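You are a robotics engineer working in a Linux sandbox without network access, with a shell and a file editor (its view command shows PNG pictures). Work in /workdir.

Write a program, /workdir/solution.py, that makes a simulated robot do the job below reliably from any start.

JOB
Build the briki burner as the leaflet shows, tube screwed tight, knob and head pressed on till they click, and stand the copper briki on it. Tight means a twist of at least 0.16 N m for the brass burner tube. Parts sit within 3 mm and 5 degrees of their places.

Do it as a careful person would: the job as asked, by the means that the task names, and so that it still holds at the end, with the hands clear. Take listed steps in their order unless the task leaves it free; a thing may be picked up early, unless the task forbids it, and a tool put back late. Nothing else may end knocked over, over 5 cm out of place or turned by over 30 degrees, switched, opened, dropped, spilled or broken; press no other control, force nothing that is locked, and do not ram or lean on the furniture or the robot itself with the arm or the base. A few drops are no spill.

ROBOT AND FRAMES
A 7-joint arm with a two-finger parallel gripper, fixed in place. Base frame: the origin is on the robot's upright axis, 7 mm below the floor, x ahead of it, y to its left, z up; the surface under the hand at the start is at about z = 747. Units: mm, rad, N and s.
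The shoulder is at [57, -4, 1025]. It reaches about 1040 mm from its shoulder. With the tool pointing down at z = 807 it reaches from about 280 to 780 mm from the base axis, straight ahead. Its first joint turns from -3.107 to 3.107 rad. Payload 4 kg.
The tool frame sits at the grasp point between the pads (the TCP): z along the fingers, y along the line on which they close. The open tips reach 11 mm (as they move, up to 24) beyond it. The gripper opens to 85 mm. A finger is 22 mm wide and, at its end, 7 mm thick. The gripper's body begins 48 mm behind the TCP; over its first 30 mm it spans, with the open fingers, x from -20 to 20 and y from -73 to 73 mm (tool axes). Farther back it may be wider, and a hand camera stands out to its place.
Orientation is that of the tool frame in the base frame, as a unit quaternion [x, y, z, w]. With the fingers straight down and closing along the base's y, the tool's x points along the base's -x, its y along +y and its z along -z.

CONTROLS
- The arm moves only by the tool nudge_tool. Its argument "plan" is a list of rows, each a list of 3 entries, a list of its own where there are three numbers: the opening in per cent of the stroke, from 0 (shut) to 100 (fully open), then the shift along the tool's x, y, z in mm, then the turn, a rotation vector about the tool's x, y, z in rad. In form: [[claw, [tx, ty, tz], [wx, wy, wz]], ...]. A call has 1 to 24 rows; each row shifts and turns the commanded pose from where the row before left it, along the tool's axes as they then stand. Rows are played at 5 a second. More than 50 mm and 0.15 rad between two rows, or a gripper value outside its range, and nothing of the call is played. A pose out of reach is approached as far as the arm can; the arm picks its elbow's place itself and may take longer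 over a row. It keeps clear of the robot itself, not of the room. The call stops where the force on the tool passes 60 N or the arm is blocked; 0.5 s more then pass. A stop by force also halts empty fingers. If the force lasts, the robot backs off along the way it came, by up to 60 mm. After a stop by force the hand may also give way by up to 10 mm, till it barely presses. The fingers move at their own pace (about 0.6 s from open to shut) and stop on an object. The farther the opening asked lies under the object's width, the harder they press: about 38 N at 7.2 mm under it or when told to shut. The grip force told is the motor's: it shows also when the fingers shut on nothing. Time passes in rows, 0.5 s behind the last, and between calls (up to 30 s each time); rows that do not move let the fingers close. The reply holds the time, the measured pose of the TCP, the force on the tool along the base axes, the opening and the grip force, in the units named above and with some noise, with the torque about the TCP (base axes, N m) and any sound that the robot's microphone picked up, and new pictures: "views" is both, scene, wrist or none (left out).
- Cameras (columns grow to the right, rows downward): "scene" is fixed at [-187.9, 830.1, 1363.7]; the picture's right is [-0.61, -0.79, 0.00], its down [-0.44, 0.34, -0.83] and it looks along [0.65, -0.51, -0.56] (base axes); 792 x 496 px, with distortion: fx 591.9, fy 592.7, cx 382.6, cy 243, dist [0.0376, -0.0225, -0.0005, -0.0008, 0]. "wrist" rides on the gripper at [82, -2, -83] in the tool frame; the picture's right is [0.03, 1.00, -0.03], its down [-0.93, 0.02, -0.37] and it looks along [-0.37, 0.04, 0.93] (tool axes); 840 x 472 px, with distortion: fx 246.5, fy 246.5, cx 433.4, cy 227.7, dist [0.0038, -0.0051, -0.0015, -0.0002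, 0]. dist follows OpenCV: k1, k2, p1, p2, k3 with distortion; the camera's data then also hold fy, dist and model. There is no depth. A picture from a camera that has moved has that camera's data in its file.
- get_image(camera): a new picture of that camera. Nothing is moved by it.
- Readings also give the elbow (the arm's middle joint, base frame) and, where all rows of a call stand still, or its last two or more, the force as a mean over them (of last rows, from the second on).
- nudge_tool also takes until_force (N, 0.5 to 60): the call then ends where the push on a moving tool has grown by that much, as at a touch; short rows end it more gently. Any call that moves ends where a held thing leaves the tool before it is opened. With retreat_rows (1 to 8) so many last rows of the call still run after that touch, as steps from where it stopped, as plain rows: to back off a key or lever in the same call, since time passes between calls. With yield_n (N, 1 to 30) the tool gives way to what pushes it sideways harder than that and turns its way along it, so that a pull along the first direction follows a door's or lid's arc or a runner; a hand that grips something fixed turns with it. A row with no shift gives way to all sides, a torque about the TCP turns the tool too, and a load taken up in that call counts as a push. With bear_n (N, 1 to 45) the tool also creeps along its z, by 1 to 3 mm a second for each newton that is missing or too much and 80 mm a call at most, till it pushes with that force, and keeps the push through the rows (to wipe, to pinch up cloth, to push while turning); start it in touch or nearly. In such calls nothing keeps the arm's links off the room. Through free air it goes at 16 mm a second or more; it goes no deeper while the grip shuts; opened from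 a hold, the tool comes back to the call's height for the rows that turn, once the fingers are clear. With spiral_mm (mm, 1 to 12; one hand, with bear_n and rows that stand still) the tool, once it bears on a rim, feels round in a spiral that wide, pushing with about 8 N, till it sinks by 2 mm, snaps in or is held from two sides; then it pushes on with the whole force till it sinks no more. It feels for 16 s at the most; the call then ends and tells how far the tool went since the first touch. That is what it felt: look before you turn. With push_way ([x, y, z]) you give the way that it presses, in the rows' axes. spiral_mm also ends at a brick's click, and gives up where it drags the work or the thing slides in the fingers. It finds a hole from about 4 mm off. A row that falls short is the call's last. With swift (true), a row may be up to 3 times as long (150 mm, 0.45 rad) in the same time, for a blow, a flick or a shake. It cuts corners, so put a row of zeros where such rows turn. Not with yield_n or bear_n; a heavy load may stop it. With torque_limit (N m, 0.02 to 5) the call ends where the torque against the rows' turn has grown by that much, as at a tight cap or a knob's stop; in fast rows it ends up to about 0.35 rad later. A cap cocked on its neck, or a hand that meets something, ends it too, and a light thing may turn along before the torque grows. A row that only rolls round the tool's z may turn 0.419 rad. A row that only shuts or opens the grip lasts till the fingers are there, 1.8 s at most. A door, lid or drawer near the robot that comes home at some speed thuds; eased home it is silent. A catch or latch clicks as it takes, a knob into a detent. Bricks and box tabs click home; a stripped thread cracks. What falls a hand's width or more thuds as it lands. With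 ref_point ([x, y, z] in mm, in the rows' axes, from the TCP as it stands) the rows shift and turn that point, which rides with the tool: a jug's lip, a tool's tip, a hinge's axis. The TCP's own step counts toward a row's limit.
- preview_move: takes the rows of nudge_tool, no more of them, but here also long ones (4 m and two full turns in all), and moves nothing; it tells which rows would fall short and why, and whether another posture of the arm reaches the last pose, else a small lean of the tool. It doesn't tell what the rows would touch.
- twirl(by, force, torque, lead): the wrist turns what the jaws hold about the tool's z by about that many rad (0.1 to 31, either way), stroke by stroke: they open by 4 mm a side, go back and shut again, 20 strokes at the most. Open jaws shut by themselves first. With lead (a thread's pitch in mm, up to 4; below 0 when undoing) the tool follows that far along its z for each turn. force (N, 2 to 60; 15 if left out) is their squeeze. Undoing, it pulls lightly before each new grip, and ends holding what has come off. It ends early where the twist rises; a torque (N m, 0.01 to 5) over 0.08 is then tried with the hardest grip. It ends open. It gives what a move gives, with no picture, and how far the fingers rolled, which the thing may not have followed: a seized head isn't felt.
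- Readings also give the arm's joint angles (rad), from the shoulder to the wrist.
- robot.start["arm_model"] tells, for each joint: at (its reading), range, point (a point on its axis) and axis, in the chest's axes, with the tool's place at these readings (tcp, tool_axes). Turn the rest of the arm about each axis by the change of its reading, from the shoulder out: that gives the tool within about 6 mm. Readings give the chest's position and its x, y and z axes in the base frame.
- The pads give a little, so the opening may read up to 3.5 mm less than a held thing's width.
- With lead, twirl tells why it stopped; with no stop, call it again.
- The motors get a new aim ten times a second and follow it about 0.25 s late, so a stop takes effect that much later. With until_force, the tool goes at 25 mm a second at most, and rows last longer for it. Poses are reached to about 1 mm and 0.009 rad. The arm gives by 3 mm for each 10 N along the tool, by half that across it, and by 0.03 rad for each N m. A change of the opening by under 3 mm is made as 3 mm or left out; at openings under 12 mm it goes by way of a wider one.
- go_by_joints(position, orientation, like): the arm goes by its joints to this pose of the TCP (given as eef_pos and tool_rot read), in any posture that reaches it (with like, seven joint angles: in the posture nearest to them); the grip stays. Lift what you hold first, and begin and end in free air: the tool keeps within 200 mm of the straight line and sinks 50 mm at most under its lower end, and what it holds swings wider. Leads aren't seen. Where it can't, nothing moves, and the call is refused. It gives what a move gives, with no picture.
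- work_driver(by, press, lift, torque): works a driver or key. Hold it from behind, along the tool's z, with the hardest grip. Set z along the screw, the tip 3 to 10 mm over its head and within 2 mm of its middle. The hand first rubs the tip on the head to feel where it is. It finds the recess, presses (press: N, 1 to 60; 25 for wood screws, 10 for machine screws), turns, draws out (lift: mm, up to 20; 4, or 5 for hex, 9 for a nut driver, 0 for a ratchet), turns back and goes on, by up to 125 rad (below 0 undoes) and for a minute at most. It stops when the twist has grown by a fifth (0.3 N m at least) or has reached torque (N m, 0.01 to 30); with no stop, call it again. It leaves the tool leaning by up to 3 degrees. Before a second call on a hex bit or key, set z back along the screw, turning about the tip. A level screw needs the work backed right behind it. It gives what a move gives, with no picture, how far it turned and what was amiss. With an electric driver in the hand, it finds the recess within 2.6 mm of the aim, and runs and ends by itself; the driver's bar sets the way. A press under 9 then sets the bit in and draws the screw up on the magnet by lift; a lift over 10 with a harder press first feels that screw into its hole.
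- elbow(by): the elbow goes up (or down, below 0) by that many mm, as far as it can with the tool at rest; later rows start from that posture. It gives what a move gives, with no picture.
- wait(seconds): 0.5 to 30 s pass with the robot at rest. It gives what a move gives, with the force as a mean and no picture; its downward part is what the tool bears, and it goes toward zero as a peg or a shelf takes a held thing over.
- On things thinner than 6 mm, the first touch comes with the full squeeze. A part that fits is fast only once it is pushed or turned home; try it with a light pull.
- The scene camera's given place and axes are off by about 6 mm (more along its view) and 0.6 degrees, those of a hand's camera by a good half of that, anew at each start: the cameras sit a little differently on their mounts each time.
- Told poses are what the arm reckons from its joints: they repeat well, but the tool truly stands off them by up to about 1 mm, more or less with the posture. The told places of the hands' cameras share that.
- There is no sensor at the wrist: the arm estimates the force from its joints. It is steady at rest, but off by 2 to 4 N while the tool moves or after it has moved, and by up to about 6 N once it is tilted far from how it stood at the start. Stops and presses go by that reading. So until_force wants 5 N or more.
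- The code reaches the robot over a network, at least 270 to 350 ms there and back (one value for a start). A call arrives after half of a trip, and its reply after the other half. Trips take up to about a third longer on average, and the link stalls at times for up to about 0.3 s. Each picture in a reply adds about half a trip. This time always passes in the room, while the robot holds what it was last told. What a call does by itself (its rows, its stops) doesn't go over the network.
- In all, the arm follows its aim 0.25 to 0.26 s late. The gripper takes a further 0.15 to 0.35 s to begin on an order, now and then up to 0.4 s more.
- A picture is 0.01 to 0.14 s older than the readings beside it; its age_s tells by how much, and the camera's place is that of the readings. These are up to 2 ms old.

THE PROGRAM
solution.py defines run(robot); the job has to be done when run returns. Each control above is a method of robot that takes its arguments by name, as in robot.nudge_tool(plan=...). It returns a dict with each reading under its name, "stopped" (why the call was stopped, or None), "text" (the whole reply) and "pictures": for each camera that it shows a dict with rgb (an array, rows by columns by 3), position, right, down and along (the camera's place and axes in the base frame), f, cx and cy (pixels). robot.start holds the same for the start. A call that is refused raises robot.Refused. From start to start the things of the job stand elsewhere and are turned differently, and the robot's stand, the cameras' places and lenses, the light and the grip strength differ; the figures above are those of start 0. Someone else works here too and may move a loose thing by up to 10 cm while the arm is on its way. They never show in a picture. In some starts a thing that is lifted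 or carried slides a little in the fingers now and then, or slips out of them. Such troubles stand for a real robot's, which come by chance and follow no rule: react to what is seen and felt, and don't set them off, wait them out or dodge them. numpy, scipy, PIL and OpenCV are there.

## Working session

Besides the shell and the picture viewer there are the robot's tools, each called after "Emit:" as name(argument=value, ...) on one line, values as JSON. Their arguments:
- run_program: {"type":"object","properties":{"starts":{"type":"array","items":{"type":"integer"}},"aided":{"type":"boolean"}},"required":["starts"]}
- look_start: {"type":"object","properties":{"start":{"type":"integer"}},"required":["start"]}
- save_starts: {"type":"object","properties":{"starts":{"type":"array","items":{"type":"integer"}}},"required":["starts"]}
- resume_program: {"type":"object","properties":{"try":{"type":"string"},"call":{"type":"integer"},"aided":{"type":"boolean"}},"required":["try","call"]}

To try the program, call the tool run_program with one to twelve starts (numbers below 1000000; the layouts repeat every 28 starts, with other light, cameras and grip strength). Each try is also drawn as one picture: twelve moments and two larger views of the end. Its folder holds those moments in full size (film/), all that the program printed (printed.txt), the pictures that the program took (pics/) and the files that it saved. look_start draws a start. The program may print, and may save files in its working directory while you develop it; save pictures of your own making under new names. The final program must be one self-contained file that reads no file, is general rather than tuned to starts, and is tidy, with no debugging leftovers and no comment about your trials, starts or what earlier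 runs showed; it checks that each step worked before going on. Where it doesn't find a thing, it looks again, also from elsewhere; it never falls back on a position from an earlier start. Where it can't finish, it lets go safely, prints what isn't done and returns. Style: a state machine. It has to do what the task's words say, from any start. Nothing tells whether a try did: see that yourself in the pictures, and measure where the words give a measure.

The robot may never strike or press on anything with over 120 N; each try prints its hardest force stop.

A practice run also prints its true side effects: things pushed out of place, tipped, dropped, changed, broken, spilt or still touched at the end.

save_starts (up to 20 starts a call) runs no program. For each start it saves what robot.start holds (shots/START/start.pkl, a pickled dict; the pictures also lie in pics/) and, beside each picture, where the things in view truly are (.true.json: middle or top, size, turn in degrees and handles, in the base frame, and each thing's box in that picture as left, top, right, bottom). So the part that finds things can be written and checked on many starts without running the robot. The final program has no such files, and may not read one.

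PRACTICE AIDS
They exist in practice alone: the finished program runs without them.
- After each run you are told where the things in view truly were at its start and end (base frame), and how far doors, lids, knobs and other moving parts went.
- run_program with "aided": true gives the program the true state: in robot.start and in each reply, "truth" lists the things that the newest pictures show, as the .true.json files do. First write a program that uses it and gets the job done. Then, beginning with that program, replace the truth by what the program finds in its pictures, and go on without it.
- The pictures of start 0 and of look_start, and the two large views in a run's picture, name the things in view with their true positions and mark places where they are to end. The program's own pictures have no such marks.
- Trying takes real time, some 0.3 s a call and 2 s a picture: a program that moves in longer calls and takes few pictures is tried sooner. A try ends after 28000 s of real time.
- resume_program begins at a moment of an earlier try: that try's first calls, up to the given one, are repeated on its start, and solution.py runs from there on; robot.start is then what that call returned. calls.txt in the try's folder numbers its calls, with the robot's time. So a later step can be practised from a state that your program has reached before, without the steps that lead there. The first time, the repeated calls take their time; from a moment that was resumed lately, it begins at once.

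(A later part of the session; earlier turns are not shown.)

```bash
cd /workdir; cat tmp/v.sh tmp/o.sh tmp/s.sh; cat dev/hook.py; tmp/v.sh 052_start153 "STATE choose head" | cut -c1-190 | head -150
```

```text
#!/bin/sh
# v.sh RUN from : log without calls
grep -vE "REFUSED|^  #|^      \|" /workdir/runs/$1/out.txt | sed -n "/$2/,\$p" | sed 's/np.float64//g; s/\.0,/,/g; s/\.0\]/]/g' | tr -s ' ' | cut -c1-${W:-170} | grep -vE "^STATE (approach|pick|carry|lower|release|go_on|recover|choose)"
#!/bin/sh
# o.sh RUN [from-pattern] [to-pattern]
f=$(ls -d /workdir/runs/$1* | head -1)/out.txt
sed -n "/${2:-.}/,/${3:-ZZZZ}/p" $f | sed 's/np.float64//g; s/array//g' | tr -s ' ' | cut -c1-${W:-170}
#!/bin/sh
# summary of a batch
cd /workdir/tmp; python3 fin.py "$@"

# ---- dev hook
import pickle as _pk, builtins as _b, traceback as _tb
np.set_printoptions(suppress=True,precision=2,linewidth=200)
_out=None;_log=[]
def _err(b,name,P):
    k=kind_of(name);T=[t for t in (_log[-1].get('truth') or []) if t['name'].split()[-1]==k]
    if not T: return ''
    c=b.shape(name).corners;c=P((c.max(0)+c.min(0))/2);t=min(T,key=lambda t:norm(c-t['centre']))
    dy=0 if is_round(k,P) or (k!='tube' and P.tilt>.3) else wrap((bearing(P.axis) if k=='tube' else P.yaw)+(k=='tank')*np.pi/2-np.radians(t['yaw']))
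    e=c-t['centre']
    if k=='briki': e=P.p-t['centre']+43.8*b.scale*heading(np.radians(t['yaw']))+55*b.scale*Z
    if k=='tank': e[2]=0
    return 'ERR %s %.1f tilt %s'%(e.round(1),np.degrees(dy),t['tilt'])
def dbg(*a,truth_of=None,err=None,extra=None):
    if extra and '_extra' in globals(): _extra(extra)
    if err: a=(*a,_err(*err))
    if _out and a: _b.print(*a,file=_out,flush=True)
    h=truth_of
    if h and h.load:
        T=[t for t in (_log[-1].get('truth') or []) if t['name'].split()[-1]==kind_of(h.load)]
        if not T: return
        c=np.vstack(h.bench.shape(h.load).solids);P=h.carried();c=P((c.max(0)+c.min(0))/2)
        t=min(T,key=lambda t:norm(c-t['centre']));dbg('   TRUE',h.load,(t['centre']-c)@h.arm.pose.R,'tilt',t['tilt'],'vs %.0f'%np.degrees(P.tilt),'w',h.arm.width)
def print(*a):
    dbg('PRINT',*a)
class _Spy:
    def __init__(s,r): s._r=r; s.start=r.start; s.Refused=r.Refused; s.n=0; s.np=0; s.last=r.start; _log.append(r.start|{'tag':'start'})
    def __getattr__(s,name):
        f=getattr(s._r,name)
        def g(**k):
            import sys
            fr=sys._getframe(1);st=[]
            while fr and len(st)<8: st.append(fr.f_code.co_name); fr=fr.f_back
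            tag='<'.join([x for x in st if x not in('call','play','run','<module>','_run_code','_run_module_as_main')][:3])
            try: r=f(**k)
            except s.Refused as e: dbg('  REFUSED',name,e); raise
            if 'time' in r:
                s.last=r; s.n+=1
                dbg('  #%d %s %s t%.0f'%(s.n,tag,{a:b for a,b in k.items() if a not in('plan','push_way','position','orientation','like')} or '',r['time']),r['eef_pos'],'F',r['force'],'w',r['grip_width'],'q3 %.2f'%r['joint angles'][2])
                for l in r['text'].split('\n'):
                    if not l.startswith(('time','eef_pos','tool_rot','force','wrist_torque','grip_','joint','elbow','chest','pictures','mean force')): dbg('      |',l[:230])
            if r.get('pictures'): s.np+=1
            _log.append(s.last|{'pictures':{}}|r|{'tag':tag,'args':k,'name':name})
            return r
        return g
_run=run
def run(robot):
    global _out
    _out=open('out.txt','w')
    try: _run(_Spy(robot))
    except Exception: dbg(_tb.format_exc()); raise
    finally:
        for r in _log:
            r['pictures']={c:p|{'rgb':cv2.imencode('.png',p['rgb'],[cv2.IMWRITE_PNG_COMPRESSION,1])[1]} for c,p in (r.get('pictures') or {}).items()}
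        _pk.dump(_log,open('log.pkl','wb'))
grasp seats 0.01 0.00
sight head [-0.37 -0.17 0. 0. ] q 0.89 in 0.80 shown 1.00 ERR [ 0.3 -0.4 -0.1] 0.0 tilt 0
sight head [-0.01 -0.08 0. 0. ] q 0.93 in 0.86 shown 1.00 ERR [ 0.3 -0.4 -0.1] 0.0 tilt 0
 TRUE head [ 0.84 0.04 -0.21] tilt 0 vs 0 w 34.5
tank [-0.14 -0.1 0. -0. ] q 1.00 n 74 shown 0.55 ERR [-0. -0.2 0. ] -0.4 tilt 0
height 1.5 entry 11.4
 TRUE head [ 0.26 -0.17 -0.51] tilt 0 vs 0 w 34.5
STATE check head
seated head [0.43 0.54 3.18 0. ] q 0.78 in 0.72 shown 1.00 1 ERR [0.4 0.3 0.1] 0.0 tilt 0
seated head [0.18 0.21 2.6 0. ] q 0.83 in 0.80 shown 1.00 2 ERR [ 0.2 -0. -0.4] 0.0 tilt 0
check [0.18 0.21 2.6 ] True
PRINT head: clicked home
grasp seats 1.44 0.13
sight block [ 0.3 -0.65 0. -0. ] q 1.00 in 0.97 shown 0.79 ERR [-0.3 -0.7 -0.4] 179.2 tilt 0
sight block [ 0.03 0.2 0. -0. ] q 1.00 in 0.97 shown 0.80 ERR [-0.3 -0.5 -0.4] 179.2 tilt 0
 TRUE support 1 [-0.25 0.24 -0.98] tilt 0 vs 0 w 6.0
tank [ 0.46 0.44 0. -0. ] q 1.00 n 54 shown 0.59 ERR [0.4 0.2 0. ] -0.5 tilt 0
 TRUE support 1 [-0.99 -0.58 -0.78] tilt 0 vs 0 w 6.0
tank [-0.51 0.14 0. -0. ] q 1.00 n 52 shown 0.49 ERR [-0.1 0.4 0. ] -0.5 tilt 0
height -0.4 entry 24.5
 TRUE support 1 [-0.58 0. -0.74] tilt 0 vs 0 w 6.0
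STATE check support 1
seated support 1 [ 0.12 0.04 -0.38 0. ] q 0.78 in 0.98 shown 1.00 1 ERR [-0.7 0.1 -0.7] -0.5 tilt 0
check [ 0.12 0.04 -0.38] False
PRINT support 1: in its place
grasp seats 2.65 0.39
sight block [-0.06 0.52 0. 0. ] q 0.99 in 0.98 shown 0.87 ERR [-0.3 -1. -0.4] -179.7 tilt 0
sight block [ 0.17 -0.09 0. -0. ] q 0.96 in 0.97 shown 0.90 ERR [-0.1 -1.1 -0.4] -179.7 tilt 0
 TRUE support 2 [ 7.3 0.16 24.09] tilt 4 vs 0 w 6.0
tank [ 0.18 -1.23 0. -0. ] q 1.00 n 51 shown 0.54 ERR [ 0.1 -0.9 0. ] -0.6 tilt 0
 TRUE support 2 [ 7.7 0.31 24.25] tilt 3 vs 0 w 6.0
tank [ 0.27 -0. 0. 0. ] q 0.96 n 56 shown 0.53 ERR [ 0.4 -0.9 0. ] -0.5 tilt 0
height 32.5 entry 24.5
 TRUE support 2 [ 7.89 0.43 24.03] tilt 3 vs 0 w 6.0
height 24.8
 TRUE support 2 [ 7.45 0.63 23.78] tilt 2 vs 2 w 6.0
STATE check support 2
seated support 2 [-0.22 -0.15 0.58 0. ] q 0.85 in 0.98 shown 1.00 1 ERR [-0.1 -0.1 0.2] 0.5 tilt 2
check [-0.22 -0.15 0.58] False
PRINT support 2: in its place
grasp seats inf None
grasp stands 2.49 0.92
sight block [0.04 0.31 0. 0. ] q 1.00 in 0.95 shown 0.19 ERR [ 0.9 0.2 -0.4] -179.6 tilt 0
sight block [-0.29 0.04 0. 0.01] q 0.83 in 0.93 shown 0.03 ERR [ 0.6 0.3 -0.4] -179.1 tilt 0
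PRINT support 3: the hand met something on its way
STATE find support 3
spot block [([787, 136, 731], 0, 0.64), ([787, 136, 731], 0, 0.64), ([776, 138, 731], 0, 0.33)] ERR [ 0.6 -0.1 -0.4] -179.9 tilt 0
spot block [([786, 136, 731], 0, 0.55), ([786, 136, 731], 0, 0.55), ([786, 136, 731], 0, 0.55)] ERR [ 0.4 -0.2 -0.4] 0.1 tilt 0
slots [0.07 0.04 0.61]
grasp seats inf None
grasp stands 2.48 0.92
sight block [0.72 0.28 0. 0. ] q 1.00 in 0.95 shown 0.19 ERR [ 1.2 0.1 -0.4] 0.2 tilt 0
sight block [-0.34 0.06 0. -0. ] q 0.42 in 0.92 shown 0.03 ERR [ 0.8 0.1 -0.4] -0.1 tilt 0
PRINT support 3: it is no longer where it was seen
STATE find support 3
spot block [([787, 136, 731], 0, 0.67), ([776, 137, 731], 0, 0.32), ([776, 137, 731], 0, 0.3)] ERR [ 0.6 -0.4 -0.4] -179.9 tilt 0
spot block [([786, 136, 731], 0, 0.69), ([786, 136, 731], 0, 0.68), ([786, 136, 731], 0, 0.68)] ERR [ 0.3 -0.3 -0.4] 0.1 tilt 0
slots [0.06 0.04 0.65]
grasp seats inf None
grasp stands 2.48 0.92
sight block [0.49 0.54 0. 0. ] q 1.00 in 0.96 shown 0.19 ERR [ 0.8 0.3 -0.4] 0.2 tilt 0
sight block [-0.01 0.01 0. -0.01] q 0.50 in 0.92 shown 0.03 ERR [ 0.8 0.3 -0.4] -0.4 tilt 0
PRINT support 3: it is no longer where it was seen
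STATE find support 3
STATE survey support 3
STATE take_stock support 3
spot drum (array([461.65, 255.92, 731.16]), (0.31641088299140147))
tank [ 1.1 -0.22 0. -0.01] q 0.93 n 42 shown 0.32 ERR [ 0.8 -0.3 0. ] -1.0 tilt 0
tank [ 0.61 0.25 0. -0.01] q 0.75 n 51 shown 0.25 ERR [0.3 0.2 0. ] 119.2 tilt 0
spot block [([786, 135, 731], 0, 0.74), ([786, 135, 731], 0, 0.73), ([786, 135, 731], 0, 0.73)] 
slots [0.02 0.02 0.77]
spot briki [([622, 167, 731], 0, 0.71), ([622, 167, 731], 0, 0.61)] ERR [-0.6 -1.4 -0.3] 0.3 tilt 0
grasp seats inf None
grasp stands 2.48 0.92
sight block [ 0.86 0.96 0. -0. ] q 1.00 in 0.96 shown 0.19 ERR [ 0.7 0.2 -0.4] 0.2 tilt 0
sight block [ 0.39 -0.07 0. -0.01] q 0.50 in 0.93 shown 0.03 ERR [ 1.1 0.2 -0.4] -0.6 tilt 0
PRINT support 3: it is no longer where it was seen
STATE find support 3
spot block [([787, 136, 731], 0, 0.64), ([776, 138, 731], 0, 0.32), ([776, 138, 731], 0, 0.3)] ERR [ 1. -0.1 -0.4] -179.9 tilt 0
spot block [([786, 136, 731], 0, 0.69), ([786, 136, 731], 0, 0.68), ([786, 136, 731], 0, 0.68)] ERR [ 0.4 -0. -0.4] 0.1 tilt 0
slots [0.07 0.05 0.64]
grasp seats inf None
grasp stands 2.48 0.92
sight block [ 0.86 -0.32 0. 0. ] q 1.00 in 0.95 shown 0.19 ERR [ 1.3 -0.4 -0.4] 0.2 tilt 0
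sight block [-0.49 0.09 0. -0.01] q 0.50 in 0.92 shown 0.03 ERR [ 0.8 -0.3 -0.4] -0.4 tilt 0
PRINT support 3: it is no longer where it was seen
STATE find support 3
spot block [([787, 136, 731], 0, 0.67), ([776, 138, 731], 0, 0.36), ([776, 138, 731], 0, 0.33)] ERR [ 0.5 -0.3 -0.4] -179.9 tilt 0
spot block [([786, 136, 731], 0, 0.7), ([786, 136, 731], 0, 0.7), ([786, 136, 731], 0, 0.7)] ERR [ 0.3 -0.4 -0.4] 0.1 tilt 0
slots [0.06 0.04 0.62]
grasp seats inf None
grasp stands 2.48 0.92
sight block [0.68 0.52 0. 0. ] q 1.00 in 0.96 shown 0.19 ERR [ 1. 0.1 -0.4] 0.2 tilt 0
sight block [-0.37 0.06 0. 0. ] q 0.42 in 0.92 shown 0.03 ERR [ 0.6 0.2 -0.4] 0.3 tilt 0
PRINT support 3: it is no longer where it was seen
STATE find support 3
STATE survey support 3
STATE take_stock support 3
spot drum (array([461.74, 256.41, 731.16]), (0.27488292109785756))
tank [ 0.93 -0.05 0. 0.02] q 1.00 n 42 shown 0.31 ERR [0.7 0.4 0. ] 0.0 tilt 0
tank [ 1.17 -0.12 0. -0.02] q 1.00 n 45 shown 0.33 ERR [0.9 0.3 0. ] -0.2 tilt 0
spot block [([787, 136, 731], 0, 0.8), ([787, 136, 731], 0, 0.79), ([787, 136, 731], 0, 0.79)] 
slots [0.03 0.03 0.89]
spot briki [([624, 167, 731], 0, 0.72), ([623, 167, 731], 0, 0.49)] ERR [ 0.6 -1. -0.3] -0.3 tilt 0
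grasp seats inf None
grasp stands 2.49 0.92
sight block [ 0.02 0.63 0. -0. ] q 1.00 in 0.95 shown 0.19 ERR [ 1. 0.2 -0.4] 0.2 tilt 0
sight block [ 0.32 -0.05 0. -0.02] q 0.42 in 0.92 shown 0.03 ERR [ 1.3 0.1 -0.4] -0.9 tilt 0
PRINT support 3: it is no longer where it was seen
STATE find support 3
spot block [([787, 136, 731], 0, 0.64), ([776, 138, 731], 0, 0.35), ([776, 138, 731], 0, 0.33)] ERR [ 0.7 -0.2 -0.4] -179.9 tilt 0
spot block [([786, 136, 731], 0, 0.68), ([786, 136, 731], 0, 0.68), ([786, 136, 731], 0, 0.68)] ERR [ 0.2 -0.2 -0.4] 0.2 tilt 0
slots [0.06 0.05 0.59]
grasp seats inf None
grasp stands 2.48 0.92
sight block [0.69 0.5 0. 0. ] q 1.00 in 0.95 shown 0.19 ERR [ 0.9 0.3 -0.4] 0.2 tilt 0
sight block [ 0.16 -0.03 0. -0. ] q 0.50 in 0.92 shown 0.03 ERR [ 1. 0.2 -0.4] 0.1 tilt 0
PRINT support 3: it is no longer where it was seen
STATE find support 3
spot block [([787, 136, 731], 0, 0.66), ([776, 137, 731], 0, 0.31), ([776, 137, 731], 0, 0.29)] ERR [ 0.8 -0.4 -0.4] -179.9 tilt 0
spot block [([786, 136, 731], 0, 0.68), ([786, 136, 731], 0, 0.68), ([786, 136, 731], 0, 0.68)] ERR [ 0.4 -0.4 -0.4] 0.1 tilt 0
slots [0.06 0.05 0.6 ]
grasp seats inf None
grasp stands 2.48 0.92
sight block [0.55 0.61 0. 0. ] q 1.00 in 0.96 shown 0.19 ERR [ 0.9 0.2 -0.4] 0.3 tilt 0
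sight block [ 0.29 -0.05 0. -0.01] q 0.42 in 0.90 shown 0.03 ERR [ 1.2 0.2 -0.4] -0.6 tilt 0
PRINT support 3: it is no longer where it was seen
STATE find support 3
STATE survey support 3
STATE take_stock support 3
spot drum (array([462.44, 256.08, 731.16]), (0.22233902494214475))
tank [ 0.38 0.19 0. -0.01] q 0.95 n 40 shown 0.20 ERR [0.8 0.3 0. ] -0.5 tilt 0
tank [0.07 0.25 0. 0.01] q 0.95 n 41 shown 0.20 ERR [0.5 0.3 0. ] -0.2 tilt 0
spot block [([786, 136, 731], 0, 0.75), ([786, 136, 731], 0, 0.75), ([786, 136, 731], 0, 0.74)] 
slots [0.02 0.04 0.85]
spot briki [([623, 167, 731], 0, 0.7), ([623, 167, 731], 0, 0.55)] ERR [-0.1 -1. -0.3] 0.1 tilt 0
grasp seats inf None
grasp stands 2.51 0.92
sight block [ 0.88 0.63 0. -0.01] q 1.00 in 0.96 shown 0.18 ERR [ 1. 0.3 -0.4] 0.2 tilt 0
sight block [-0.16 0.03 0. 0. ] q 0.58 in 0.92 shown 0.03 ERR [ 0.8 0.3 -0.4] 0.2 tilt 0
PRINT support 3: the hand met something on its way
STATE find support 3
spot block [([786, 134, 731], 0, 0.66), ([786, 134, 731], 0, 0.66), ([786, 134, 731], 0, 0.63)] ERR [ 0.4 -0.6 -0.4] 179.9 tilt 0
spot block [([786, 134, 731], 0, 0.7), ([786, 134, 731], 0, 0.7), ([786, 134, 731], 0, 0.68)] ERR [-0.1 -0.5 -0.4] 180.0 tilt 0
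slots [0.64 0.05 0.05]
grasp seats inf None
grasp stands 2.47 0.92
sight block [0.65 0.3 0. 0. ] q 1.00 in 0.95 shown 0.19 ERR [ 0.5 -0.2 -0.4] -179.9 tilt 0
sight block [-0.33 0.06 0. -0.01] q 0.67 in 0.91 shown 0.03 ERR [ 0.2 -0.2 -0.4] 179.9 tilt 0
PRINT support 3: the fingers met something on the way down
```

```bash
cd /workdir; W=200 tmp/o.sh 052_start153 "STATE choose shield" "STATE choose support 1" | grep -v REFUSED | head -120; tmp/s.sh 052_start153
```

```text
STATE choose shield
grasp seats 0.02 0.00
STATE approach shield
 #74 grip<approach t361 [417.7, 226.5, 916.8] F [-1.3, 1.5, 1.1] w 85.2 q3 -0.02
 #75 swing<travel<approach t365 [638.3, 349.9, 856.9] F [-0.1, 0.5, 3.2] w 85.2 q3 0.04
sight shield [-0.48 -0.05 0. 0. ] q 0.95 in 0.90 shown 1.00 ERR [-0.4 -0.2 -0.7] 0.0 tilt 0
 #76 go<move<approach t368 [637.9, 349.9, 792.4] F [0.1, -1.0, 1.9] w 85.2 q3 -0.00
sight shield [-0.06 -0.01 0. 0. ] q 0.82 in 0.85 shown 1.00 ERR [-0.5 -0.3 -0.7] 0.0 tilt 0
STATE pick shield
 #77 go<move<pick t369 [637.0, 349.4, 781.8] F [-0.6, -1.4, 2.6] w 85.2 q3 -0.00
 #78 go<feel<pick {'until_force': 10} t372 [637.2, 349.6, 747.1] F [-0.9, -2.3, 1.1] w 85.2 q3 -0.00
 #79 grip<pick t375 [637.7, 349.9, 747.8] F [-1.4, -0.9, 3.2] w 78.0 q3 -0.00
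 #80 go<move<rise t377 [637.0, 349.5, 791.6] F [-0.9, 1.2, -0.5] w 78.0 q3 -0.00
STATE carry shield
 #81 go<move<travel t378 [637.4, 349.7, 831.9] F [-0.6, 0.0, 0.7] w 78.0 q3 -0.00
 #82 swing<travel<carry t381 [462.3, 255.6, 892.8] F [-0.1, 0.9, 0.2] w 78.0 q3 -0.00
 TRUE shield [ 1.08 -0.04 -0.67] tilt 0 vs 0 w 78.0
tank [-0.21 0.05 0. -0. ] q 1.00 n 80 shown 0.58 ERR [ 0.1 -0.1 0. ] -0.4 tilt 0
STATE lower shield
 #83 go<feel<lower {'until_force': 9} t383 [462.8, 255.9, 886.8] F [-0.8, -0.8, 1.9] w 78.0 q3 -0.00
 #84 go<feel<lower {'until_force': 7.0} t385 [462.2, 255.8, 881.3] F [-1.9, -0.6, 0.2] w 78.0 q3 -0.01
 #85 go<feel<lower {'until_force': 7.0} t388 [462.8, 255.9, 852.2] F [-1.3, 0.2, 1.9] w 78.0 q3 -0.01
 | stopped in row 13: the force on the tool changed by as much as was asked; the commanded pose now lies on the row's line, as far along as the tool got
height -0.9 entry 14.1
 TRUE shield [ 0.93 -0.89 -0.26] tilt 0 vs 0 w 78.0
STATE release shield
 #86 grip<release t390 [462.8, 255.9, 852.3] F [-0.9, 0.3, 1.6] w 85.2 q3 -0.01
 #87 go<move<rise t392 [462.3, 255.7, 902.3] F [-1.9, -0.6, 1.3] w 85.2 q3 -0.01
STATE check shield
seated shield [1.47 0.35 0.62 0. ] q 0.96 in 0.82 shown 1.00 1 ERR [ 0.6 -0.8 1.3] 0.0 tilt 0
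check [1.47 0.35 0.62] False
STATE go_on shield
PRINT shield: in its place
STATE choose head
grasp seats 0.01 0.00
STATE approach head
 #88 grip<approach t394 [462.3, 255.8, 902.8] F [-0.2, -0.5, 1.6] w 53.1 q3 -0.01
 #89 swing<travel<approach t398 [557.9, 472.8, 869.0] F [-0.1, -0.9, 0.8] w 53.1 q3 -0.04
sight head [-0.37 -0.17 0. 0. ] q 0.89 in 0.80 shown 1.00 ERR [ 0.3 -0.4 -0.1] 0.0 tilt 0
 #90 go<move<approach t400 [558.6, 473.1, 804.7] F [-0.9, -2.6, 0.4] w 53.1 q3 -0.04
sight head [-0.01 -0.08 0. 0. ] q 0.93 in 0.86 shown 1.00 ERR [ 0.3 -0.4 -0.1] 0.0 tilt 0
STATE pick head
 #91 go<move<pick t401 [558.5, 472.8, 794.3] F [-1.0, -1.4, 0.9] w 53.1 q3 -0.04
 #92 go<feel<pick {'until_force': 10} t405 [558.3, 472.4, 759.2] F [-2.0, 0.6, 1.8] w 53.1 q3 -0.04
 #93 grip<pick t407 [558.4, 472.4, 759.7] F [-2.0, 0.2, 2.0] w 34.5 q3 -0.04
 #94 go<move<rise t408 [557.9, 472.5, 804.4] F [-0.2, -1.4, 1.4] w 34.5 q3 -0.04
STATE carry head
 #95 go<move<travel t410 [557.8, 472.6, 864.1] F [-0.6, -0.1, 0.2] w 34.5 q3 -0.04
 #96 swing<travel<carry t414 [462.2, 255.6, 904.6] F [-0.8, 0.7, -0.1] w 34.5 q3 0.00
 TRUE head [ 0.84 0.04 -0.21] tilt 0 vs 0 w 34.5
tank [-0.14 -0.1 0. -0. ] q 1.00 n 74 shown 0.55 ERR [-0. -0.2 0. ] -0.4 tilt 0
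STATE lower head
 #97 go<feel<lower {'until_force': 9} t416 [462.4, 255.9, 899.0] F [-0.8, -2.7, 0.9] w 34.5 q3 0.00
 #98 go<feel<lower {'until_force': 7.0} t417 [461.5, 255.9, 893.0] F [-0.1, -1.6, 0.8] w 34.5 q3 0.00
 #99 go<feel<lower {'until_force': 7.0} t420 [461.8, 255.7, 869.3] F [0.9, 0.7, -2.5] w 34.5 q3 0.00
 | heard: snap
 | stopped in row 11: the force on the tool changed by as much as was asked; the commanded pose now lies on the row's line, as far along as the tool got
height 1.5 entry 11.4
 TRUE head [ 0.26 -0.17 -0.51] tilt 0 vs 0 w 34.5
STATE release head
 #100 grip<release t422 [461.8, 255.7, 870.1] F [-0.3, 0.1, 3.6] w 40.8 q3 0.00
 #101 go<move<rise t424 [461.6, 255.6, 921.5] F [-1.4, -1.3, 0.1] w 40.8 q3 -0.00
 #102 go<move<rise t425 [462.0, 255.7, 919.1] F [-1.3, 0.1, 1.8] w 40.8 q3 -0.00
STATE check head
seated head [0.43 0.54 3.18 0. ] q 0.78 in 0.72 shown 1.00 1 ERR [0.4 0.3 0.1] 0.0 tilt 0
 #103 go<move<travel t428 [417.6, 227.8, 1010.8] F [-0.6, -1.0, 2.3] w 40.8 q3 -0.04
seated head [0.18 0.21 2.6 0. ] q 0.83 in 0.80 shown 1.00 2 ERR [ 0.2 -0. -0.4] 0.0 tilt 0
check [0.18 0.21 2.6 ] True
STATE go_on head
PRINT head: clicked home
STATE choose support 1
052_start153 L13 t1204 F21 snaps2 ref5 briki off2.0 yaw-3 tilt0 dz 1 1 -0 3 -1,0,-1 -0
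     1 support 3: the hand met something on its way
     8 support 3: it is no longer where it was seen
     1 support 3: the hand met something on its way
     1 support 3: the fingers met something on the way down
     1 briki: it slipped out of the fingers
```

```bash
cd /workdir; cat tmp/fin.py; for r in 030 034 038 043 045 052; do tmp/s.sh $r | grep start | cut -c1-120; done
```

```text
import sys,glob,pickle,numpy as np,itertools,re
for d in [d for a in sys.argv[1:] for d in sorted(glob.glob('../runs/%s*'%a))]:
    L=pickle.load(open(d+'/log.pkl','rb'));o=open(d+'/out.txt').read();T={}
    for r in L:
        n={}
        for t in r.get('truth') or []: n.setdefault(t['name'].split()[-1],[]).append(t)
        T.update(n)
    s=d[8:]+' L%d t%.0f'%(int(d.split('start')[1])%28,L[-1]['time'])
    s+=' F%.0f snaps%d ref%d'%(max(np.linalg.norm(r['force']) for r in L),o.count('heard: snap'),o.count('REFUSED'))
    if T:
        k=T['tank'][0];sc=k['size'][0]/150;z=k['foot_top_z'][0];b=T['briki'][0];y=np.radians(b['yaw'])
        e=np.array(b['centre'][:2])-43.8*sc*np.array([np.cos(y),np.sin(y)])-k['centre'][:2]
        s+=' briki off%.1f yaw%d tilt%d dz'%(np.linalg.norm(e),(b['yaw']-k['yaw']+30+180)%360-180,b['tilt'])
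        for n,h in (('knob',50.3),('tube',62.7),('shield',108.2),('head',111),('support',47),('briki',143)):
            s+=' '+','.join('%.0f'%(t['foot_top_z'][0]-z-h*sc) for t in T[n])
    print(s)
    for l,g in itertools.groupby(l.strip(' |') for l in o.split('\n') if (l.startswith('PRINT') and not re.search('is built|: in its place|clicked home|twist of 0.25',l)) or 'Error' in l or ('heard' in l and 'snap' not in l) or 'passed its limit' in l): print('    ',len(list(g)),l.replace('PRINT ','')[:110])
030_start59 L3 t641 F33 snaps2 ref0 briki off1.4 yaw-1 tilt0 dz 1 1 0 0 -0,-1,-1 -0
030_start60 L4 t611 F40 snaps2 ref1 briki off0.3 yaw-1 tilt0 dz 1 1 -0 0 -0,-0,-0 0
030_start64 L8 t634 F34 snaps2 ref0 briki off1.4 yaw1 tilt0 dz 0 1 -0 0 0,0,0 0
030_start69 L13 t703 F23 snaps2 ref1 briki off0.6 yaw1 tilt0 dz 1 1 -0 -0 -1,0,-1 -0
030_start76 L20 t660 F30 snaps2 ref0 briki off0.4 yaw0 tilt0 dz 1 1 -0 1 0,0,0 1
030_start77 L21 t628 F31 snaps2 ref0 briki off0.9 yaw-1 tilt0 dz 0 0 -1 -0 -1,-1,-1 0
030_start78 L22 t674 F38 snaps1 ref1 briki off312.7 yaw-31 tilt0 dz 1 1 -0 -807 -40,-40,-40 -143
030_start79 L23 t1383 F18 snaps2 ref1 briki off0.3 yaw-1 tilt0 dz -0 0 -0 -0 -1,0,-1 -1
030_start80 L24 t602 F34 snaps2 ref0 briki off1.4 yaw1 tilt0 dz 1 1 -0 -0 0,0,0 -0
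030_start81 L25 t821 F34 snaps2 ref0 briki off0.5 yaw1 tilt0 dz 0 0 -1 -1 0,0,0 1
030_start82 L26 t668 F35 snaps2 ref0 briki off0.5 yaw-1 tilt0 dz -0 1 -1 -1 -1,-1,-1 -1
030_start83 L27 t619 F32 snaps2 ref0 briki off170.3 yaw9 tilt0 dz 1 1 0 1 0,0,-42 -128
034_start85 L1 t606 F15 snaps1 ref0 briki off357.6 yaw-47 tilt0 dz 1 -803 -95 -98 -35,-35,-35 -126
034_start86 L2 t605 F41 snaps2 ref0 briki off1.4 yaw1 tilt0 dz 0 0 -1 -1 -1,-1,-1 -1
034_start87 L3 t924 F33 snaps2 ref2 briki off1.7 yaw-1 tilt0 dz 1 1 0 0 -1,-1,-1 -0
034_start88 L4 t615 F24 snaps2 ref0 briki off0.0 yaw-2 tilt0 dz 1 1 -0 1 -0,-0,-0 0
034_start89 L5 t686 F36 snaps2 ref1 briki off0.9 yaw0 tilt0 dz -0 0 -1 -0 -0,-1,-1 -0
034_start90 L6 t872 F25 snaps2 ref0 briki off1.2 yaw1 tilt0 dz 1 1 -0 -0 -1,0,-1 -1
034_start91 L7 t694 F22 snaps2 ref0 briki off0.6 yaw-2 tilt0 dz 0 1 -0 -0 0,-1,-1 -0
034_start92 L8 t653 F33 snaps2 ref1 briki off1.0 yaw0 tilt0 dz 0 1 -0 0 -1,-1,-1 0
034_start93 L9 t938 F24 snaps2 ref0 briki off1.1 yaw0 tilt0 dz 1 1 0 1 0,0,0 0
034_start94 L10 t641 F32 snaps2 ref1 briki off0.8 yaw-1 tilt0 dz 0 -0 -1 -0 -1,0,-1 -1
034_start95 L11 t588 F26 snaps2 ref0 briki off0.2 yaw-4 tilt0 dz 1 1 -1 -0 -0,-1,-1 -0
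034_start96 L12 t579 F25 snaps2 ref0 briki off1.0 yaw0 tilt0 dz 0 1 -0 0 -1,-1,-1 0
038_start100 L16 t785 F40 snaps2 ref3 briki off0.2 yaw1 tilt0 dz 1 1 0 0 0,0,0 1
038_start112 L0 t622 F36 snaps2 ref1 briki off1.0 yaw1 tilt0 dz 1 1 -0 -0 -1,-1,-1 -1
038_start113 L1 t602 F33 snaps2 ref1 briki off0.6 yaw0 tilt0 dz 1 1 -0 0 1,-0,1 0
038_start114 L2 t640 F43 snaps2 ref0 briki off0.7 yaw0 tilt0 dz 0 0 -1 -1 -1,-1,-1 -1
038_start115 L3 t675 F29 snaps2 ref0 briki off0.9 yaw-1 tilt0 dz 1 1 0 0 -0,-0,-0 1
038_start116 L4 t753 F39 snaps2 ref1 briki off1.0 yaw2 tilt0 dz 1 1 -0 0 -0,-0,-0 0
038_start117 L5 t701 F30 snaps2 ref0 briki off1.4 yaw1 tilt0 dz -0 0 -1 1 -0,-1,-1 -1
038_start118 L6 t704 F39 snaps2 ref0 briki off0.9 yaw0 tilt0 dz 1 1 -0 -0 -1,-1,-1 -0
038_start119 L7 t637 F42 snaps2 ref1 briki off1.0 yaw-1 tilt0 dz 0 1 -0 -0 0,0,0 -0
038_start120 L8 t633 F19 snaps2 ref0 briki off1.3 yaw-1 tilt0 dz 0 1 -0 0 -1,0,-1 0
038_start121 L9 t615 F12 snaps2 ref0 briki off0.9 yaw-1 tilt0 dz 1 1 0 1 0,0,0 0
038_start122 L10 t603 F19 snaps2 ref0 briki off0.9 yaw1 tilt1 dz 0 -0 -1 -0 0,-1,0 -1
043_start103 L19 t696 F41 snaps2 ref4 briki off3.1 yaw2 tilt0 dz 0 0 -1 -1 0,-1,-1 -0
043_start120 L8 t625 F21 snaps2 ref1 briki off1.7 yaw1 tilt0 dz 0 1 -0 0 -1,-1,-1 0
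043_start123 L11 t606 F18 snaps2 ref0 briki off1.4 yaw-2 tilt0 dz 1 1 -1 -0 -0,-0,-0 -1
043_start124 L12 t673 F38 snaps2 ref0 briki off0.8 yaw1 tilt0 dz 0 1 -0 0 -1,-1,0 0
043_start125 L13 t687 F39 snaps2 ref1 briki off1.0 yaw1 tilt0 dz 1 1 -0 -0 0,0,0 -0
043_start126 L14 t665 F23 snaps2 ref0 briki off0.2 yaw1 tilt0 dz 1 2 1 0 -0,-0,-0 0
043_start127 L15 t654 F16 snaps2 ref1 briki off2.0 yaw-1 tilt0 dz 0 0 -1 -0 -0,-0,-0 -1
043_start128 L16 t859 F29 snaps1 ref36 briki off174.0 yaw151 tilt0 dz 1 1 0 -112 -37,-37,-37 -133
043_start129 L17 t592 F14 snaps2 ref0 briki off2.0 yaw1 tilt0 dz 0 1 -0 -0 0,-1,-1 -0
043_start130 L18 t633 F17 snaps2 ref1 briki off1.4 yaw-1 tilt0 dz 1 1 1 1 0,0,0 0
043_start131 L19 t747 F39 snaps2 ref76 briki off1.3 yaw-1 tilt0 dz 0 0 -1 -1 -1,0,0 -0
043_start64 L8 t754 F34 snaps2 ref0 briki off0.3 yaw4 tilt0 dz 0 1 -0 0 0,-1,-1 -1
045_start132 L20 t744 F40 snaps2 ref1 briki off0.6 yaw1 tilt1 dz 1 1 -0 1 0,1,1 0
045_start133 L21 t950 F22 snaps1 ref0 briki off236.1 yaw82 tilt0 dz 0 0 -1 -112 -41,-41,-41 -145
045_start134 L22 t635 F27 snaps2 ref1 briki off0.4 yaw-1 tilt0 dz 1 1 -0 1 1,1,1 1
045_start135 L23 t808 F39 snaps2 ref0 briki off0.7 yaw0 tilt0 dz -0 0 -0 -0 -1,-1,-1 0
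045_start136 L24 t615 F32 snaps2 ref0 briki off0.9 yaw1 tilt0 dz 1 1 -0 -0 0,1,1 1
045_start137 L25 t641 F27 snaps2 ref1 briki off0.9 yaw-2 tilt0 dz 0 0 -1 -1 -1,-1,0 -0
045_start138 L26 t708 F26 snaps2 ref0 briki off1.5 yaw-1 tilt0 dz -0 1 -1 -1 -1,-1,-1 -0
045_start139 L27 t685 F33 snaps2 ref0 briki off0.6 yaw1 tilt0 dz 1 1 0 1 1,0,0 0
045_start140 L0 t641 F35 snaps2 ref1 briki off0.8 yaw2 tilt0 dz 1 1 -0 -0 0,0,0 0
045_start141 L1 t844 F38 snaps2 ref1 briki off369.7 yaw-96 tilt97 dz 1 1 -0 0 -0,1,1 -156
045_start142 L2 t653 F34 snaps2 ref0 briki off1.3 yaw2 tilt0 dz 0 0 -1 -1 -1,-1,-1 -1
045_start143 L3 t579 F38 snaps1 ref0 briki off151.1 yaw44 tilt0 dz 1 -72 -104 -107 -39,-39,-39 -137
052_start144 L4 t660 F36 snaps2 ref1 briki off1.2 yaw-1 tilt0 dz 1 1 -0 0 -0,-0,1 0
052_start145 L5 t728 F36 snaps2 ref0 briki off1.4 yaw1 tilt0 dz -0 0 -1 -0 -1,-1,-1 -0
052_start146 L6 t1993 F34 snaps2 ref7 briki off0.6 yaw0 tilt0 dz 1 1 -0 -0 -1,0,-1 -0
052_start147 L7 t1115 F33 snaps2 ref8 briki off0.5 yaw-1 tilt0 dz 0 1 -0 -0 -1,-1,-1 -0
052_start148 L8 t725 F40 snaps2 ref0 briki off1.4 yaw1 tilt0 dz 0 1 -0 0 0,-1,-1 -1
052_start149 L9 t813 F23 snaps2 ref5 briki off0.8 yaw-4 tilt0 dz 1 1 0 1 0,0,0 0
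052_start150 L10 t778 F44 snaps2 ref0 briki off0.5 yaw-3 tilt0 dz 0 -0 -1 -0 -1,-1,-1 -1
052_start151 L11 t647 F34 snaps2 ref0 briki off2.6 yaw2 tilt0 dz 1 1 -1 -0 -1,-1,-1 -0
052_start152 L12 t690 F42 snaps2 ref0 briki off0.2 yaw1 tilt1 dz 0 1 -0 1 0,0,-1 -1
052_start153 L13 t1204 F21 snaps2 ref5 briki off2.0 yaw-3 tilt0 dz 1 1 -0 3 -1,0,-1 -0
052_start154 L14 t1515 F23 snaps1 ref0 briki off241.3 yaw158 tilt0 dz 1 -61 -45 -100 -36,-36,-36 -129
052_start155 L15 t617 F11 snaps2 ref1 briki off1.3 yaw-1 tilt0 dz 0 0 -1 1 -0,-0,-0 -0
```

```bash
cd /workdir; W=200 tmp/o.sh 052_start153 "STATE choose support 3" "STATE find" | grep -v REFUSED | head -30;  W=200 tmp/o.sh 052_start153 | tail -150 | grep -v REFUSED
```

```text
STATE choose support 3
grasp seats inf None
grasp stands 2.49 0.92
STATE approach support 3
 #134 grip<approach t520 [419.6, 305.0, 933.2] F [-2.9, 0.0, 1.7] w 26.1 q3 -0.03
 #135 swing<travel<approach t529 [816.0, 134.9, 924.3] F [-3.5, 0.9, 0.9] w 26.1 q3 -0.00
sight block [0.04 0.31 0. 0. ] q 1.00 in 0.95 shown 0.19 ERR [ 0.9 0.2 -0.4] -179.6 tilt 0
 #136 go<move<approach t531 [815.8, 135.1, 859.2] F [-1.4, 1.3, 1.8] w 26.1 q3 0.07
sight block [-0.29 0.04 0. 0.01] q 0.83 in 0.93 shown 0.03 ERR [ 0.6 0.3 -0.4] -179.1 tilt 0
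STATE pick support 3
 #137 go<move<pick t533 [817.6, 137.1, 855.4] F [-2.9, 2.1, 7.8] w 26.1 q3 0.06
 #138 go<move<pick t534 [816.8, 137.6, 855.1] F [-4.1, 4.2, 13.0] w 26.4 q3 0.06
 #139 go<move<pick t535 [818.0, 135.9, 855.2] F [-1.8, 3.7, 18.5] w 26.4 q3 0.06
PRINT support 3: the hand met something on its way
STATE recover support 3
 #140 go<move<rise t537 [813.2, 131.5, 885.6] F [-3.9, 2.5, -0.9] w 26.1 q3 0.04
 #141 go<move<rise t538 [818.0, 136.8, 906.4] F [-0.9, 1.5, 1.6] w 26.1 q3 0.05
STATE find support 3
STATE choose support 3
grasp seats inf None
grasp stands 2.48 0.92
STATE approach support 3
 #146 grip<approach t566 [741.3, 130.9, 939.1] F [0.2, -1.3, 1.9] w 26.1 q3 -0.04
 #147 swing<travel<approach t576 [815.3, 134.7, 924.0] F [-3.3, 0.0, 2.0] w 26.1 q3 0.01
sight block [0.72 0.28 0. 0. ] q 1.00 in 0.95 shown 0.19 ERR [ 1.2 0.1 -0.4] 0.2 tilt 0
 #148 go<move<approach t578 [816.1, 135.4, 858.5] F [-2.9, 1.2, 1.8] w 26.1 q3 0.05
sight block [-0.34 0.06 0. -0. ] q 0.42 in 0.92 shown 0.03 ERR [ 0.8 0.1 -0.4] -0.1 tilt 0
PRINT support 3: it is no longer where it was seen
STATE recover support 3
 #149 go<move<rise t580 [816.1, 134.6, 909.2] F [-4.9, 0.6, 1.3] w 26.1 q3 0.02
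grasp stands 2.53 0.39
STATE approach support 3
 #244 grip<approach t989 [742.3, 127.9, 939.5] F [-1.5, -2.7, 0.5] w 54.9 q3 -0.03
 #245 swing<travel<approach t995 [825.1, 147.8, 948.7] F [-3.6, 2.1, 1.2] w 54.9 q3 0.02
sight block [ 0.89 0.28 0. -0. ] q 1.00 in 0.97 shown 0.95 ERR [ 1. -0.1 -0.4] -179.9 tilt 0
 #246 go<move<approach t998 [825.5, 148.3, 883.8] F [-3.0, 0.3, 0.8] w 54.9 q3 0.03
sight block [0.08 0.19 0. 0. ] q 1.00 in 0.95 shown 0.91 ERR [ 1.1 0.1 -0.4] -179.9 tilt 0
STATE pick support 3
 #247 go<move<pick t999 [826.2, 148.2, 873.4] F [-2.2, 1.0, 2.1] w 54.9 q3 0.03
 #248 go<feel<pick {'until_force': 10} t1002 [825.5, 147.6, 837.6] F [-1.4, 0.1, 3.2] w 54.9 q3 0.04
 #249 grip<pick t1004 [825.8, 148.1, 839.2] F [-2.4, 1.5, 2.3] w 40.8 q3 0.04
 #250 go<move<rise t1006 [825.4, 147.2, 884.0] F [-3.2, 0.6, 0.8] w 40.8 q3 0.03
STATE carry support 3
 #251 go<move<travel t1008 [743.8, 156.0, 992.0] F [-1.2, 1.1, 1.6] w 40.8 q3 -0.02
 TRUE support 3 [ 1.16 -1.28 1.84] tilt 3 vs 0 w 40.8
sight block [-0.93 -0.28 0. -0. ] q 1.00 in 0.96 shown 0.92 ERR [ 0.2 -0.2 -0.4] 179.8 tilt 0
STATE lower support 3
 #252 go<feel<lower {'until_force': 9} t1014 [743.8, 156.2, 878.9] F [-1.8, 0.4, -0.7] w 40.8 q3 0.01
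 TRUE support 3 [ 1.07 -2.06 1.69] tilt 3 vs 0 w 40.8
sight block [-0.21 -0.2 0. -0. ] q 0.92 in 0.95 shown 0.86 ERR [-0.1 -0.4 -0.4] 179.8 tilt 0
 #253 go<feel<lower {'until_force': 7.0} t1016 [743.2, 155.9, 873.3] F [0.0, 2.0, 1.1] w 40.8 q3 0.02
 #254 go<feel<lower {'until_force': 7.0} t1019 [743.6, 156.0, 860.6] F [-1.8, -1.3, -0.2] w 40.8 q3 0.02
 | stopped in row 8: the force on the tool changed by as much as was asked; the commanded pose now lies on the row's line, as far along as the tool got
height 20.6 entry 19.6
 TRUE support 3 [ 0.43 -2.11 1.09] tilt 4 vs 0 w 40.8
 #255 bear<lower {'bear_n': 12, 'spiral_mm': 3} t1037 [746.3, 158.9, 841.9] F [-4.6, 1.7, 7.6] w 40.8 q3 0.06
 | the tool went since the first touch: [1.8, 2.8, -1.2]
height 1.9
 TRUE support 3 [-0.09 -0.29 0.17] tilt 4 vs 1 w 40.8
STATE release support 3
 #256 grip<release t1040 [746.3, 158.7, 841.9] F [-3.6, 1.3, 1.0] w 46.8 q3 0.06
 #257 go<move<rise t1041 [745.5, 157.2, 885.5] F [-1.5, -0.4, 2.2] w 46.8 q3 0.03
 #258 go<move<rise t1042 [747.0, 158.5, 891.8] F [-1.9, 1.7, 0.4] w 46.8 q3 0.04
STATE find support 3
 #259 go<move<travel t1044 [734.0, 123.9, 912.3] F [-1.7, 1.3, 0.3] w 46.8 q3 -0.20
spot block [([787.0, 136.0, 731.0], 0, 0.74), ([787.0, 136.0, 731.0], 0, 0.73), ([787.0, 136.0, 731.0], 0, 0.73)] ERR [ 0.2 0.1 -0.4] 0.0 tilt 0
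 #260 swing<travel<look_at t1050 [741.4, 131.1, 939.7] F [-2.2, -0.2, 2.3] w 46.8 q3 -0.05
spot block [([787.0, 136.0, 731.0], 0, 0.76), ([787.0, 136.0, 731.0], 0, 0.75), ([787.0, 136.0, 731.0], 0, 0.75)] ERR [ 0.1 0. -0.4] 0.0 tilt 0
 #261 swing<travel<look_at t1057 [735.9, 127.7, 912.4] F [-1.5, 0.8, 0.9] w 46.8 q3 0.01
 #262 swing<travel<look_at t1062 [741.0, 130.9, 939.5] F [-1.0, -1.1, 2.6] w 46.8 q3 -0.06
slots [0.98 0.05 0.06]
STATE choose support 3
grasp seats 0.93 0.13
STATE approach support 3
 #263 grip<approach t1065 [741.1, 130.9, 939.8] F [-0.1, -0.6, 3.8] w 24.0 q3 -0.06
 #264 go<move<travel t1066 [747.4, 145.9, 930.3] F [-1.4, -2.3, 0.8] w 24.0 q3 -0.10
sight block [-0.11 -0.09 0. 0. ] q 1.00 in 0.95 shown 1.00 ERR [-0.1 -0. -0.4] 0.1 tilt 0
 #265 go<move<approach t1069 [747.5, 145.7, 865.1] F [-2.7, 0.3, 2.5] w 24.0 q3 -0.03
sight block [-0.1 0.18 0. -0. ] q 0.98 in 0.93 shown 0.87 ERR [-0.2 0.1 -0.4] 0.0 tilt 0
STATE pick support 3
 #266 go<move<pick t1070 [747.1, 145.5, 855.1] F [-1.2, 1.5, 1.3] w 24.0 q3 -0.04
 #267 go<feel<pick {'until_force': 10} t1074 [746.8, 145.7, 819.8] F [0.0, -1.0, 1.9] w 24.0 q3 -0.04
 #268 grip<pick t1076 [746.9, 145.7, 820.7] F [-0.4, -0.9, 2.1] w 6.0 q3 -0.04
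 #269 go<move<rise t1077 [747.6, 145.9, 865.4] F [-2.8, -0.5, 0.0] w 6.0 q3 -0.04
STATE carry support 3
 #270 swing<travel<carry t1081 [442.7, 200.4, 972.9] F [0.3, -0.2, 1.5] w 6.0 q3 -0.03
 TRUE support 3 [-0.9 0.23 -1.65] tilt 2 vs 0 w 6.0
tank [-0.65 -0.17 0. -0. ] q 1.00 n 25 shown 0.22 ERR [0.2 0.1 0. ] -0.5 tilt 0
STATE lower support 3
 #271 go<feel<lower {'until_force': 9} t1086 [443.2, 200.2, 902.8] F [-1.8, -0.2, 0.7] w 6.0 q3 -0.04
 TRUE support 3 [-0.81 -0.29 -1.76] tilt 2 vs 0 w 6.0
tank [ 0.33 -0.4 0. 0. ] q 1.00 n 14 shown 0.09 ERR [ 0.5 -0.3 0. ] -0.4 tilt 0
drum [ 0.96 -0.12 0. 0. ] q 0.92 n 132 in 0.68
 #272 go<feel<lower {'until_force': 7.0} t1088 [442.7, 199.8, 897.4] F [-3.0, -2.3, 1.4] w 6.0 q3 -0.04
 #273 go<feel<lower {'until_force': 7.0} t1092 [443.4, 200.4, 858.5] F [-0.3, -1.2, 2.6] w 6.0 q3 -0.03
 | stopped in row 16: the force on the tool changed by as much as was asked; the commanded pose now lies on the row's line, as far along as the tool got
height -0.5 entry 24.5
 TRUE support 3 [-0.85 0.52 -2. ] tilt 2 vs 0 w 6.0
STATE release support 3
 #274 grip<release t1093 [443.3, 199.5, 858.6] F [-0.7, -1.1, 1.6] w 12.0 q3 -0.03
 #275 go<move<rise t1095 [442.9, 199.8, 908.9] F [-3.0, -0.6, 2.6] w 12.0 q3 -0.03
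STATE check support 3
seated support 3 [ 0.98 0.89 -0.68 0. ] q 0.90 in 0.98 shown 1.00 1 ERR [ 0.2 -0.6 -1. ] -0.5 tilt 2
check [ 0.98 0.89 -0.68] False
STATE go_on support 3
PRINT support 3: in its place
STATE centre briki
 #276 go<move<travel t1097 [442.4, 199.9, 928.6] F [-0.2, -2.6, 0.4] w 12.0 q3 -0.03
 #277 swing<travel<look_at t1100 [416.9, 226.4, 929.1] F [-2.1, -1.0, 2.1] w 12.0 q3 0.00
 #278 go<move<travel t1101 [417.6, 226.7, 917.5] F [-0.9, 0.0, 0.6] w 12.0 q3 0.00
 #279 swing<travel<look_at t1106 [460.9, 257.0, 944.7] F [-3.1, -0.5, 0.7] w 12.0 q3 -0.03
 #280 swing<travel<look_at t1115 [463.5, 252.5, 944.5] F [-0.5, -1.4, 1.6] w 12.0 q3 0.02
centre [ 0.38 -0.28 0. 0. ] q 0.88 n 264 in 0.91 ERR [ 0.5 -0.2 0. ] -0.5 tilt 0
STATE choose briki
grasp seats 0.30 0.00
STATE approach briki
 #281 grip<approach t1117 [463.5, 252.5, 944.5] F [-0.4, -1.3, 1.7] w 81.6 q3 0.02
 #282 go<move<travel t1120 [623.0, 167.4, 919.8] F [0.3, 0.5, 0.0] w 81.6 q3 0.00
sight briki [ 0.37 -0.5 0. -0.01] q 0.80 in 0.97 shown 0.90 ERR [ 0.2 -1.5 -0.3] -1.4 tilt 0
 #283 go<move<approach t1122 [623.7, 166.9, 855.3] F [-0.8, -1.4, 4.2] w 81.6 q3 0.01
sight briki [-0.25 0.11 0. -0. ] q 0.72 in 0.93 shown 0.76 ERR [-0. -1.4 -0.3] -2.0 tilt 0
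STATE pick briki
 #284 go<move<pick t1124 [622.9, 167.2, 845.4] F [-0.8, -1.2, 1.4] w 81.6 q3 0.02
 #285 go<feel<pick {'until_force': 10} t1127 [623.2, 167.2, 810.7] F [-1.0, -0.9, 0.3] w 81.6 q3 0.02
 #286 grip<pick t1129 [623.1, 167.2, 810.7] F [-0.8, -0.5, 0.5] w 59.1 q3 0.02
 #287 go<move<rise t1131 [623.2, 166.7, 856.0] F [-2.2, -0.1, 2.4] w 59.1 q3 0.02
STATE carry briki
 #288 go<move<travel t1132 [622.9, 166.8, 861.1] F [-0.6, -0.9, 0.5] w 0.0 q3 0.02
 | stopped in row 1: the held thing left the tool; the commanded pose is now the measured one
PRINT briki: it slipped out of the fingers
STATE recover briki
 #289 grip<recover t1133 [622.9, 166.8, 860.9] F [-0.4, -0.7, 0.6] w 0.0 q3 0.02
 #290 go<move<rise t1135 [622.7, 166.7, 911.2] F [-2.6, -1.4, 2.6] w 0.0 q3 0.02
STATE find briki
 #291 swing<travel<look_at t1138 [579.9, 150.1, 928.5] F [-1.6, 2.5, -0.2] w 0.0 q3 -0.01
spot briki [([638.0, 163.0, 731.0], 0, 0.68), ([638.0, 163.0, 731.0], 0, 0.67)] ERR [ 0.2 -0.9 -0.3] 94.3 tilt 0
 #292 swing<travel<look_at t1148 [634.1, 159.7, 956.1] F [-0.8, 0.2, 2.4] w 0.0 q3 -0.01
spot briki [([638.0, 163.0, 731.0], 0, 0.66), ([638.0, 163.0, 731.0], 0, 0.65)] ERR [ 0.3 -0.8 -0.3] 104.9 tilt 0
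STATE choose briki
grasp seats 0.28 0.00
STATE approach briki
 #293 grip<approach t1164 [634.0, 159.7, 955.8] F [-0.6, 0.2, 1.8] w 80.7 q3 -0.02
 #294 swing<travel<approach t1169 [638.3, 163.0, 920.3] F [-1.6, -0.8, 3.4] w 80.7 q3 0.02
sight briki [ 0.35 0.3 0. -0. ] q 0.76 in 0.97 shown 0.93 ERR [ 0.6 -0.5 -0.3] -1.2 tilt 0
 #295 go<move<approach t1171 [638.1, 163.1, 855.1] F [-1.1, -1.5, 2.4] w 80.7 q3 0.03
sight briki [-0.03 -0.48 0. -0.02] q 0.62 in 0.94 shown 0.76 ERR [ 0.6 -1. -0.3] -2.0 tilt 0
STATE pick briki
 #296 go<move<pick t1173 [638.2, 162.2, 845.2] F [-1.9, 0.7, 1.7] w 80.7 q3 0.03
 #297 go<feel<pick {'until_force': 10} t1176 [637.9, 162.5, 810.3] F [-0.6, 0.9, 1.9] w 80.7 q3 0.03
 #298 grip<pick t1179 [638.0, 162.9, 811.3] F [-1.6, 0.4, 1.6] w 59.1 q3 0.03
 #299 go<move<rise t1180 [638.1, 162.7, 855.7] F [-2.0, -1.2, 0.9] w 59.1 q3 0.03
STATE carry briki
 #300 go<move<travel t1182 [638.5, 162.9, 956.3] F [-1.4, 0.0, -0.1] w 58.8 q3 0.03
 #301 swing<travel<carry t1185 [461.9, 255.6, 975.7] F [-1.0, 0.7, 0.4] w 58.8 q3 -0.03
 TRUE briki [-1.04 -1.99 -0.11] tilt 0 vs 0 w 58.8
tank [0. 0. 0. 0.] q 0.00 n 0 shown 0.00 ERR [ 0.5 -0.2 0. ] -0.5 tilt 0
drum [-0.47 -0.03 0. 0. ] q 0.91 n 80 in 0.88
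STATE lower briki
 #302 go<feel<lower {'until_force': 9} t1186 [462.5, 255.6, 970.7] F [-1.2, -0.6, 0.2] w 58.8 q3 -0.03
 #303 go<feel<lower {'until_force': 7.0} t1188 [461.9, 255.8, 964.0] F [0.5, -1.6, 0.1] w 58.8 q3 -0.03
 #304 go<feel<lower {'until_force': 7.0} t1190 [462.3, 256.0, 950.4] F [-0.7, 0.0, 3.7] w 58.8 q3 -0.03
 | stopped in row 8: the force on the tool changed by as much as was asked; the commanded pose now lies on the row's line, as far along as the tool got
height -0.1 entry 0.0
 TRUE briki [-0.52 -1.48 -0.41] tilt 0 vs 0 w 58.8
STATE release briki
 #305 grip<release t1192 [462.3, 256.0, 950.4] F [-0.5, 0.0, 3.3] w 67.5 q3 -0.03
 #306 go<move<rise t1194 [462.2, 255.6, 1000.8] F [-2.1, 0.0, -0.3] w 67.5 q3 -0.04
STATE check briki
seated briki [ 1.15 0.26 0. -0.02] q 0.64 in 0.96 shown 0.74 1 ERR [-0.3 -0.5 -0.1] -1.3 tilt 0
 #307 swing<travel<look_at t1197 [413.7, 221.8, 1067.9] F [-0.2, 0.8, 0.1] w 67.5 q3 -0.04
seated briki [ 1.01 0.39 0. -0.02] q 0.74 in 0.99 shown 0.82 2 ERR [-0.4 -0.3 -0.1] -0.2 tilt 0
 #308 swing<travel<look_at t1202 [457.4, 252.3, 1094.6] F [-1.5, 1.2, 0.5] w 67.5 q3 -0.03
centre [-0.62 -0.3 0. 0. ] q 0.94 n 223 in 0.92 ERR [-0.1 -0.5 0. ] -0.5 tilt 0
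seated briki [ 1.57 0.71 0. -0.02] q 0.70 in 0.99 shown 0.87 3 ERR [-0.5 -0.3 -0.1] -0.3 tilt 0
check [1.57 0.71 0. ] False
STATE go_on briki
PRINT briki: in its place
STATE finish briki
 #309 go<move<rise t1204 [457.3, 252.1, 1131.9] F [-2.7, 0.4, 1.6] w 67.5 q3 -0.04
PRINT The burner is built and the briki stands on it.
```

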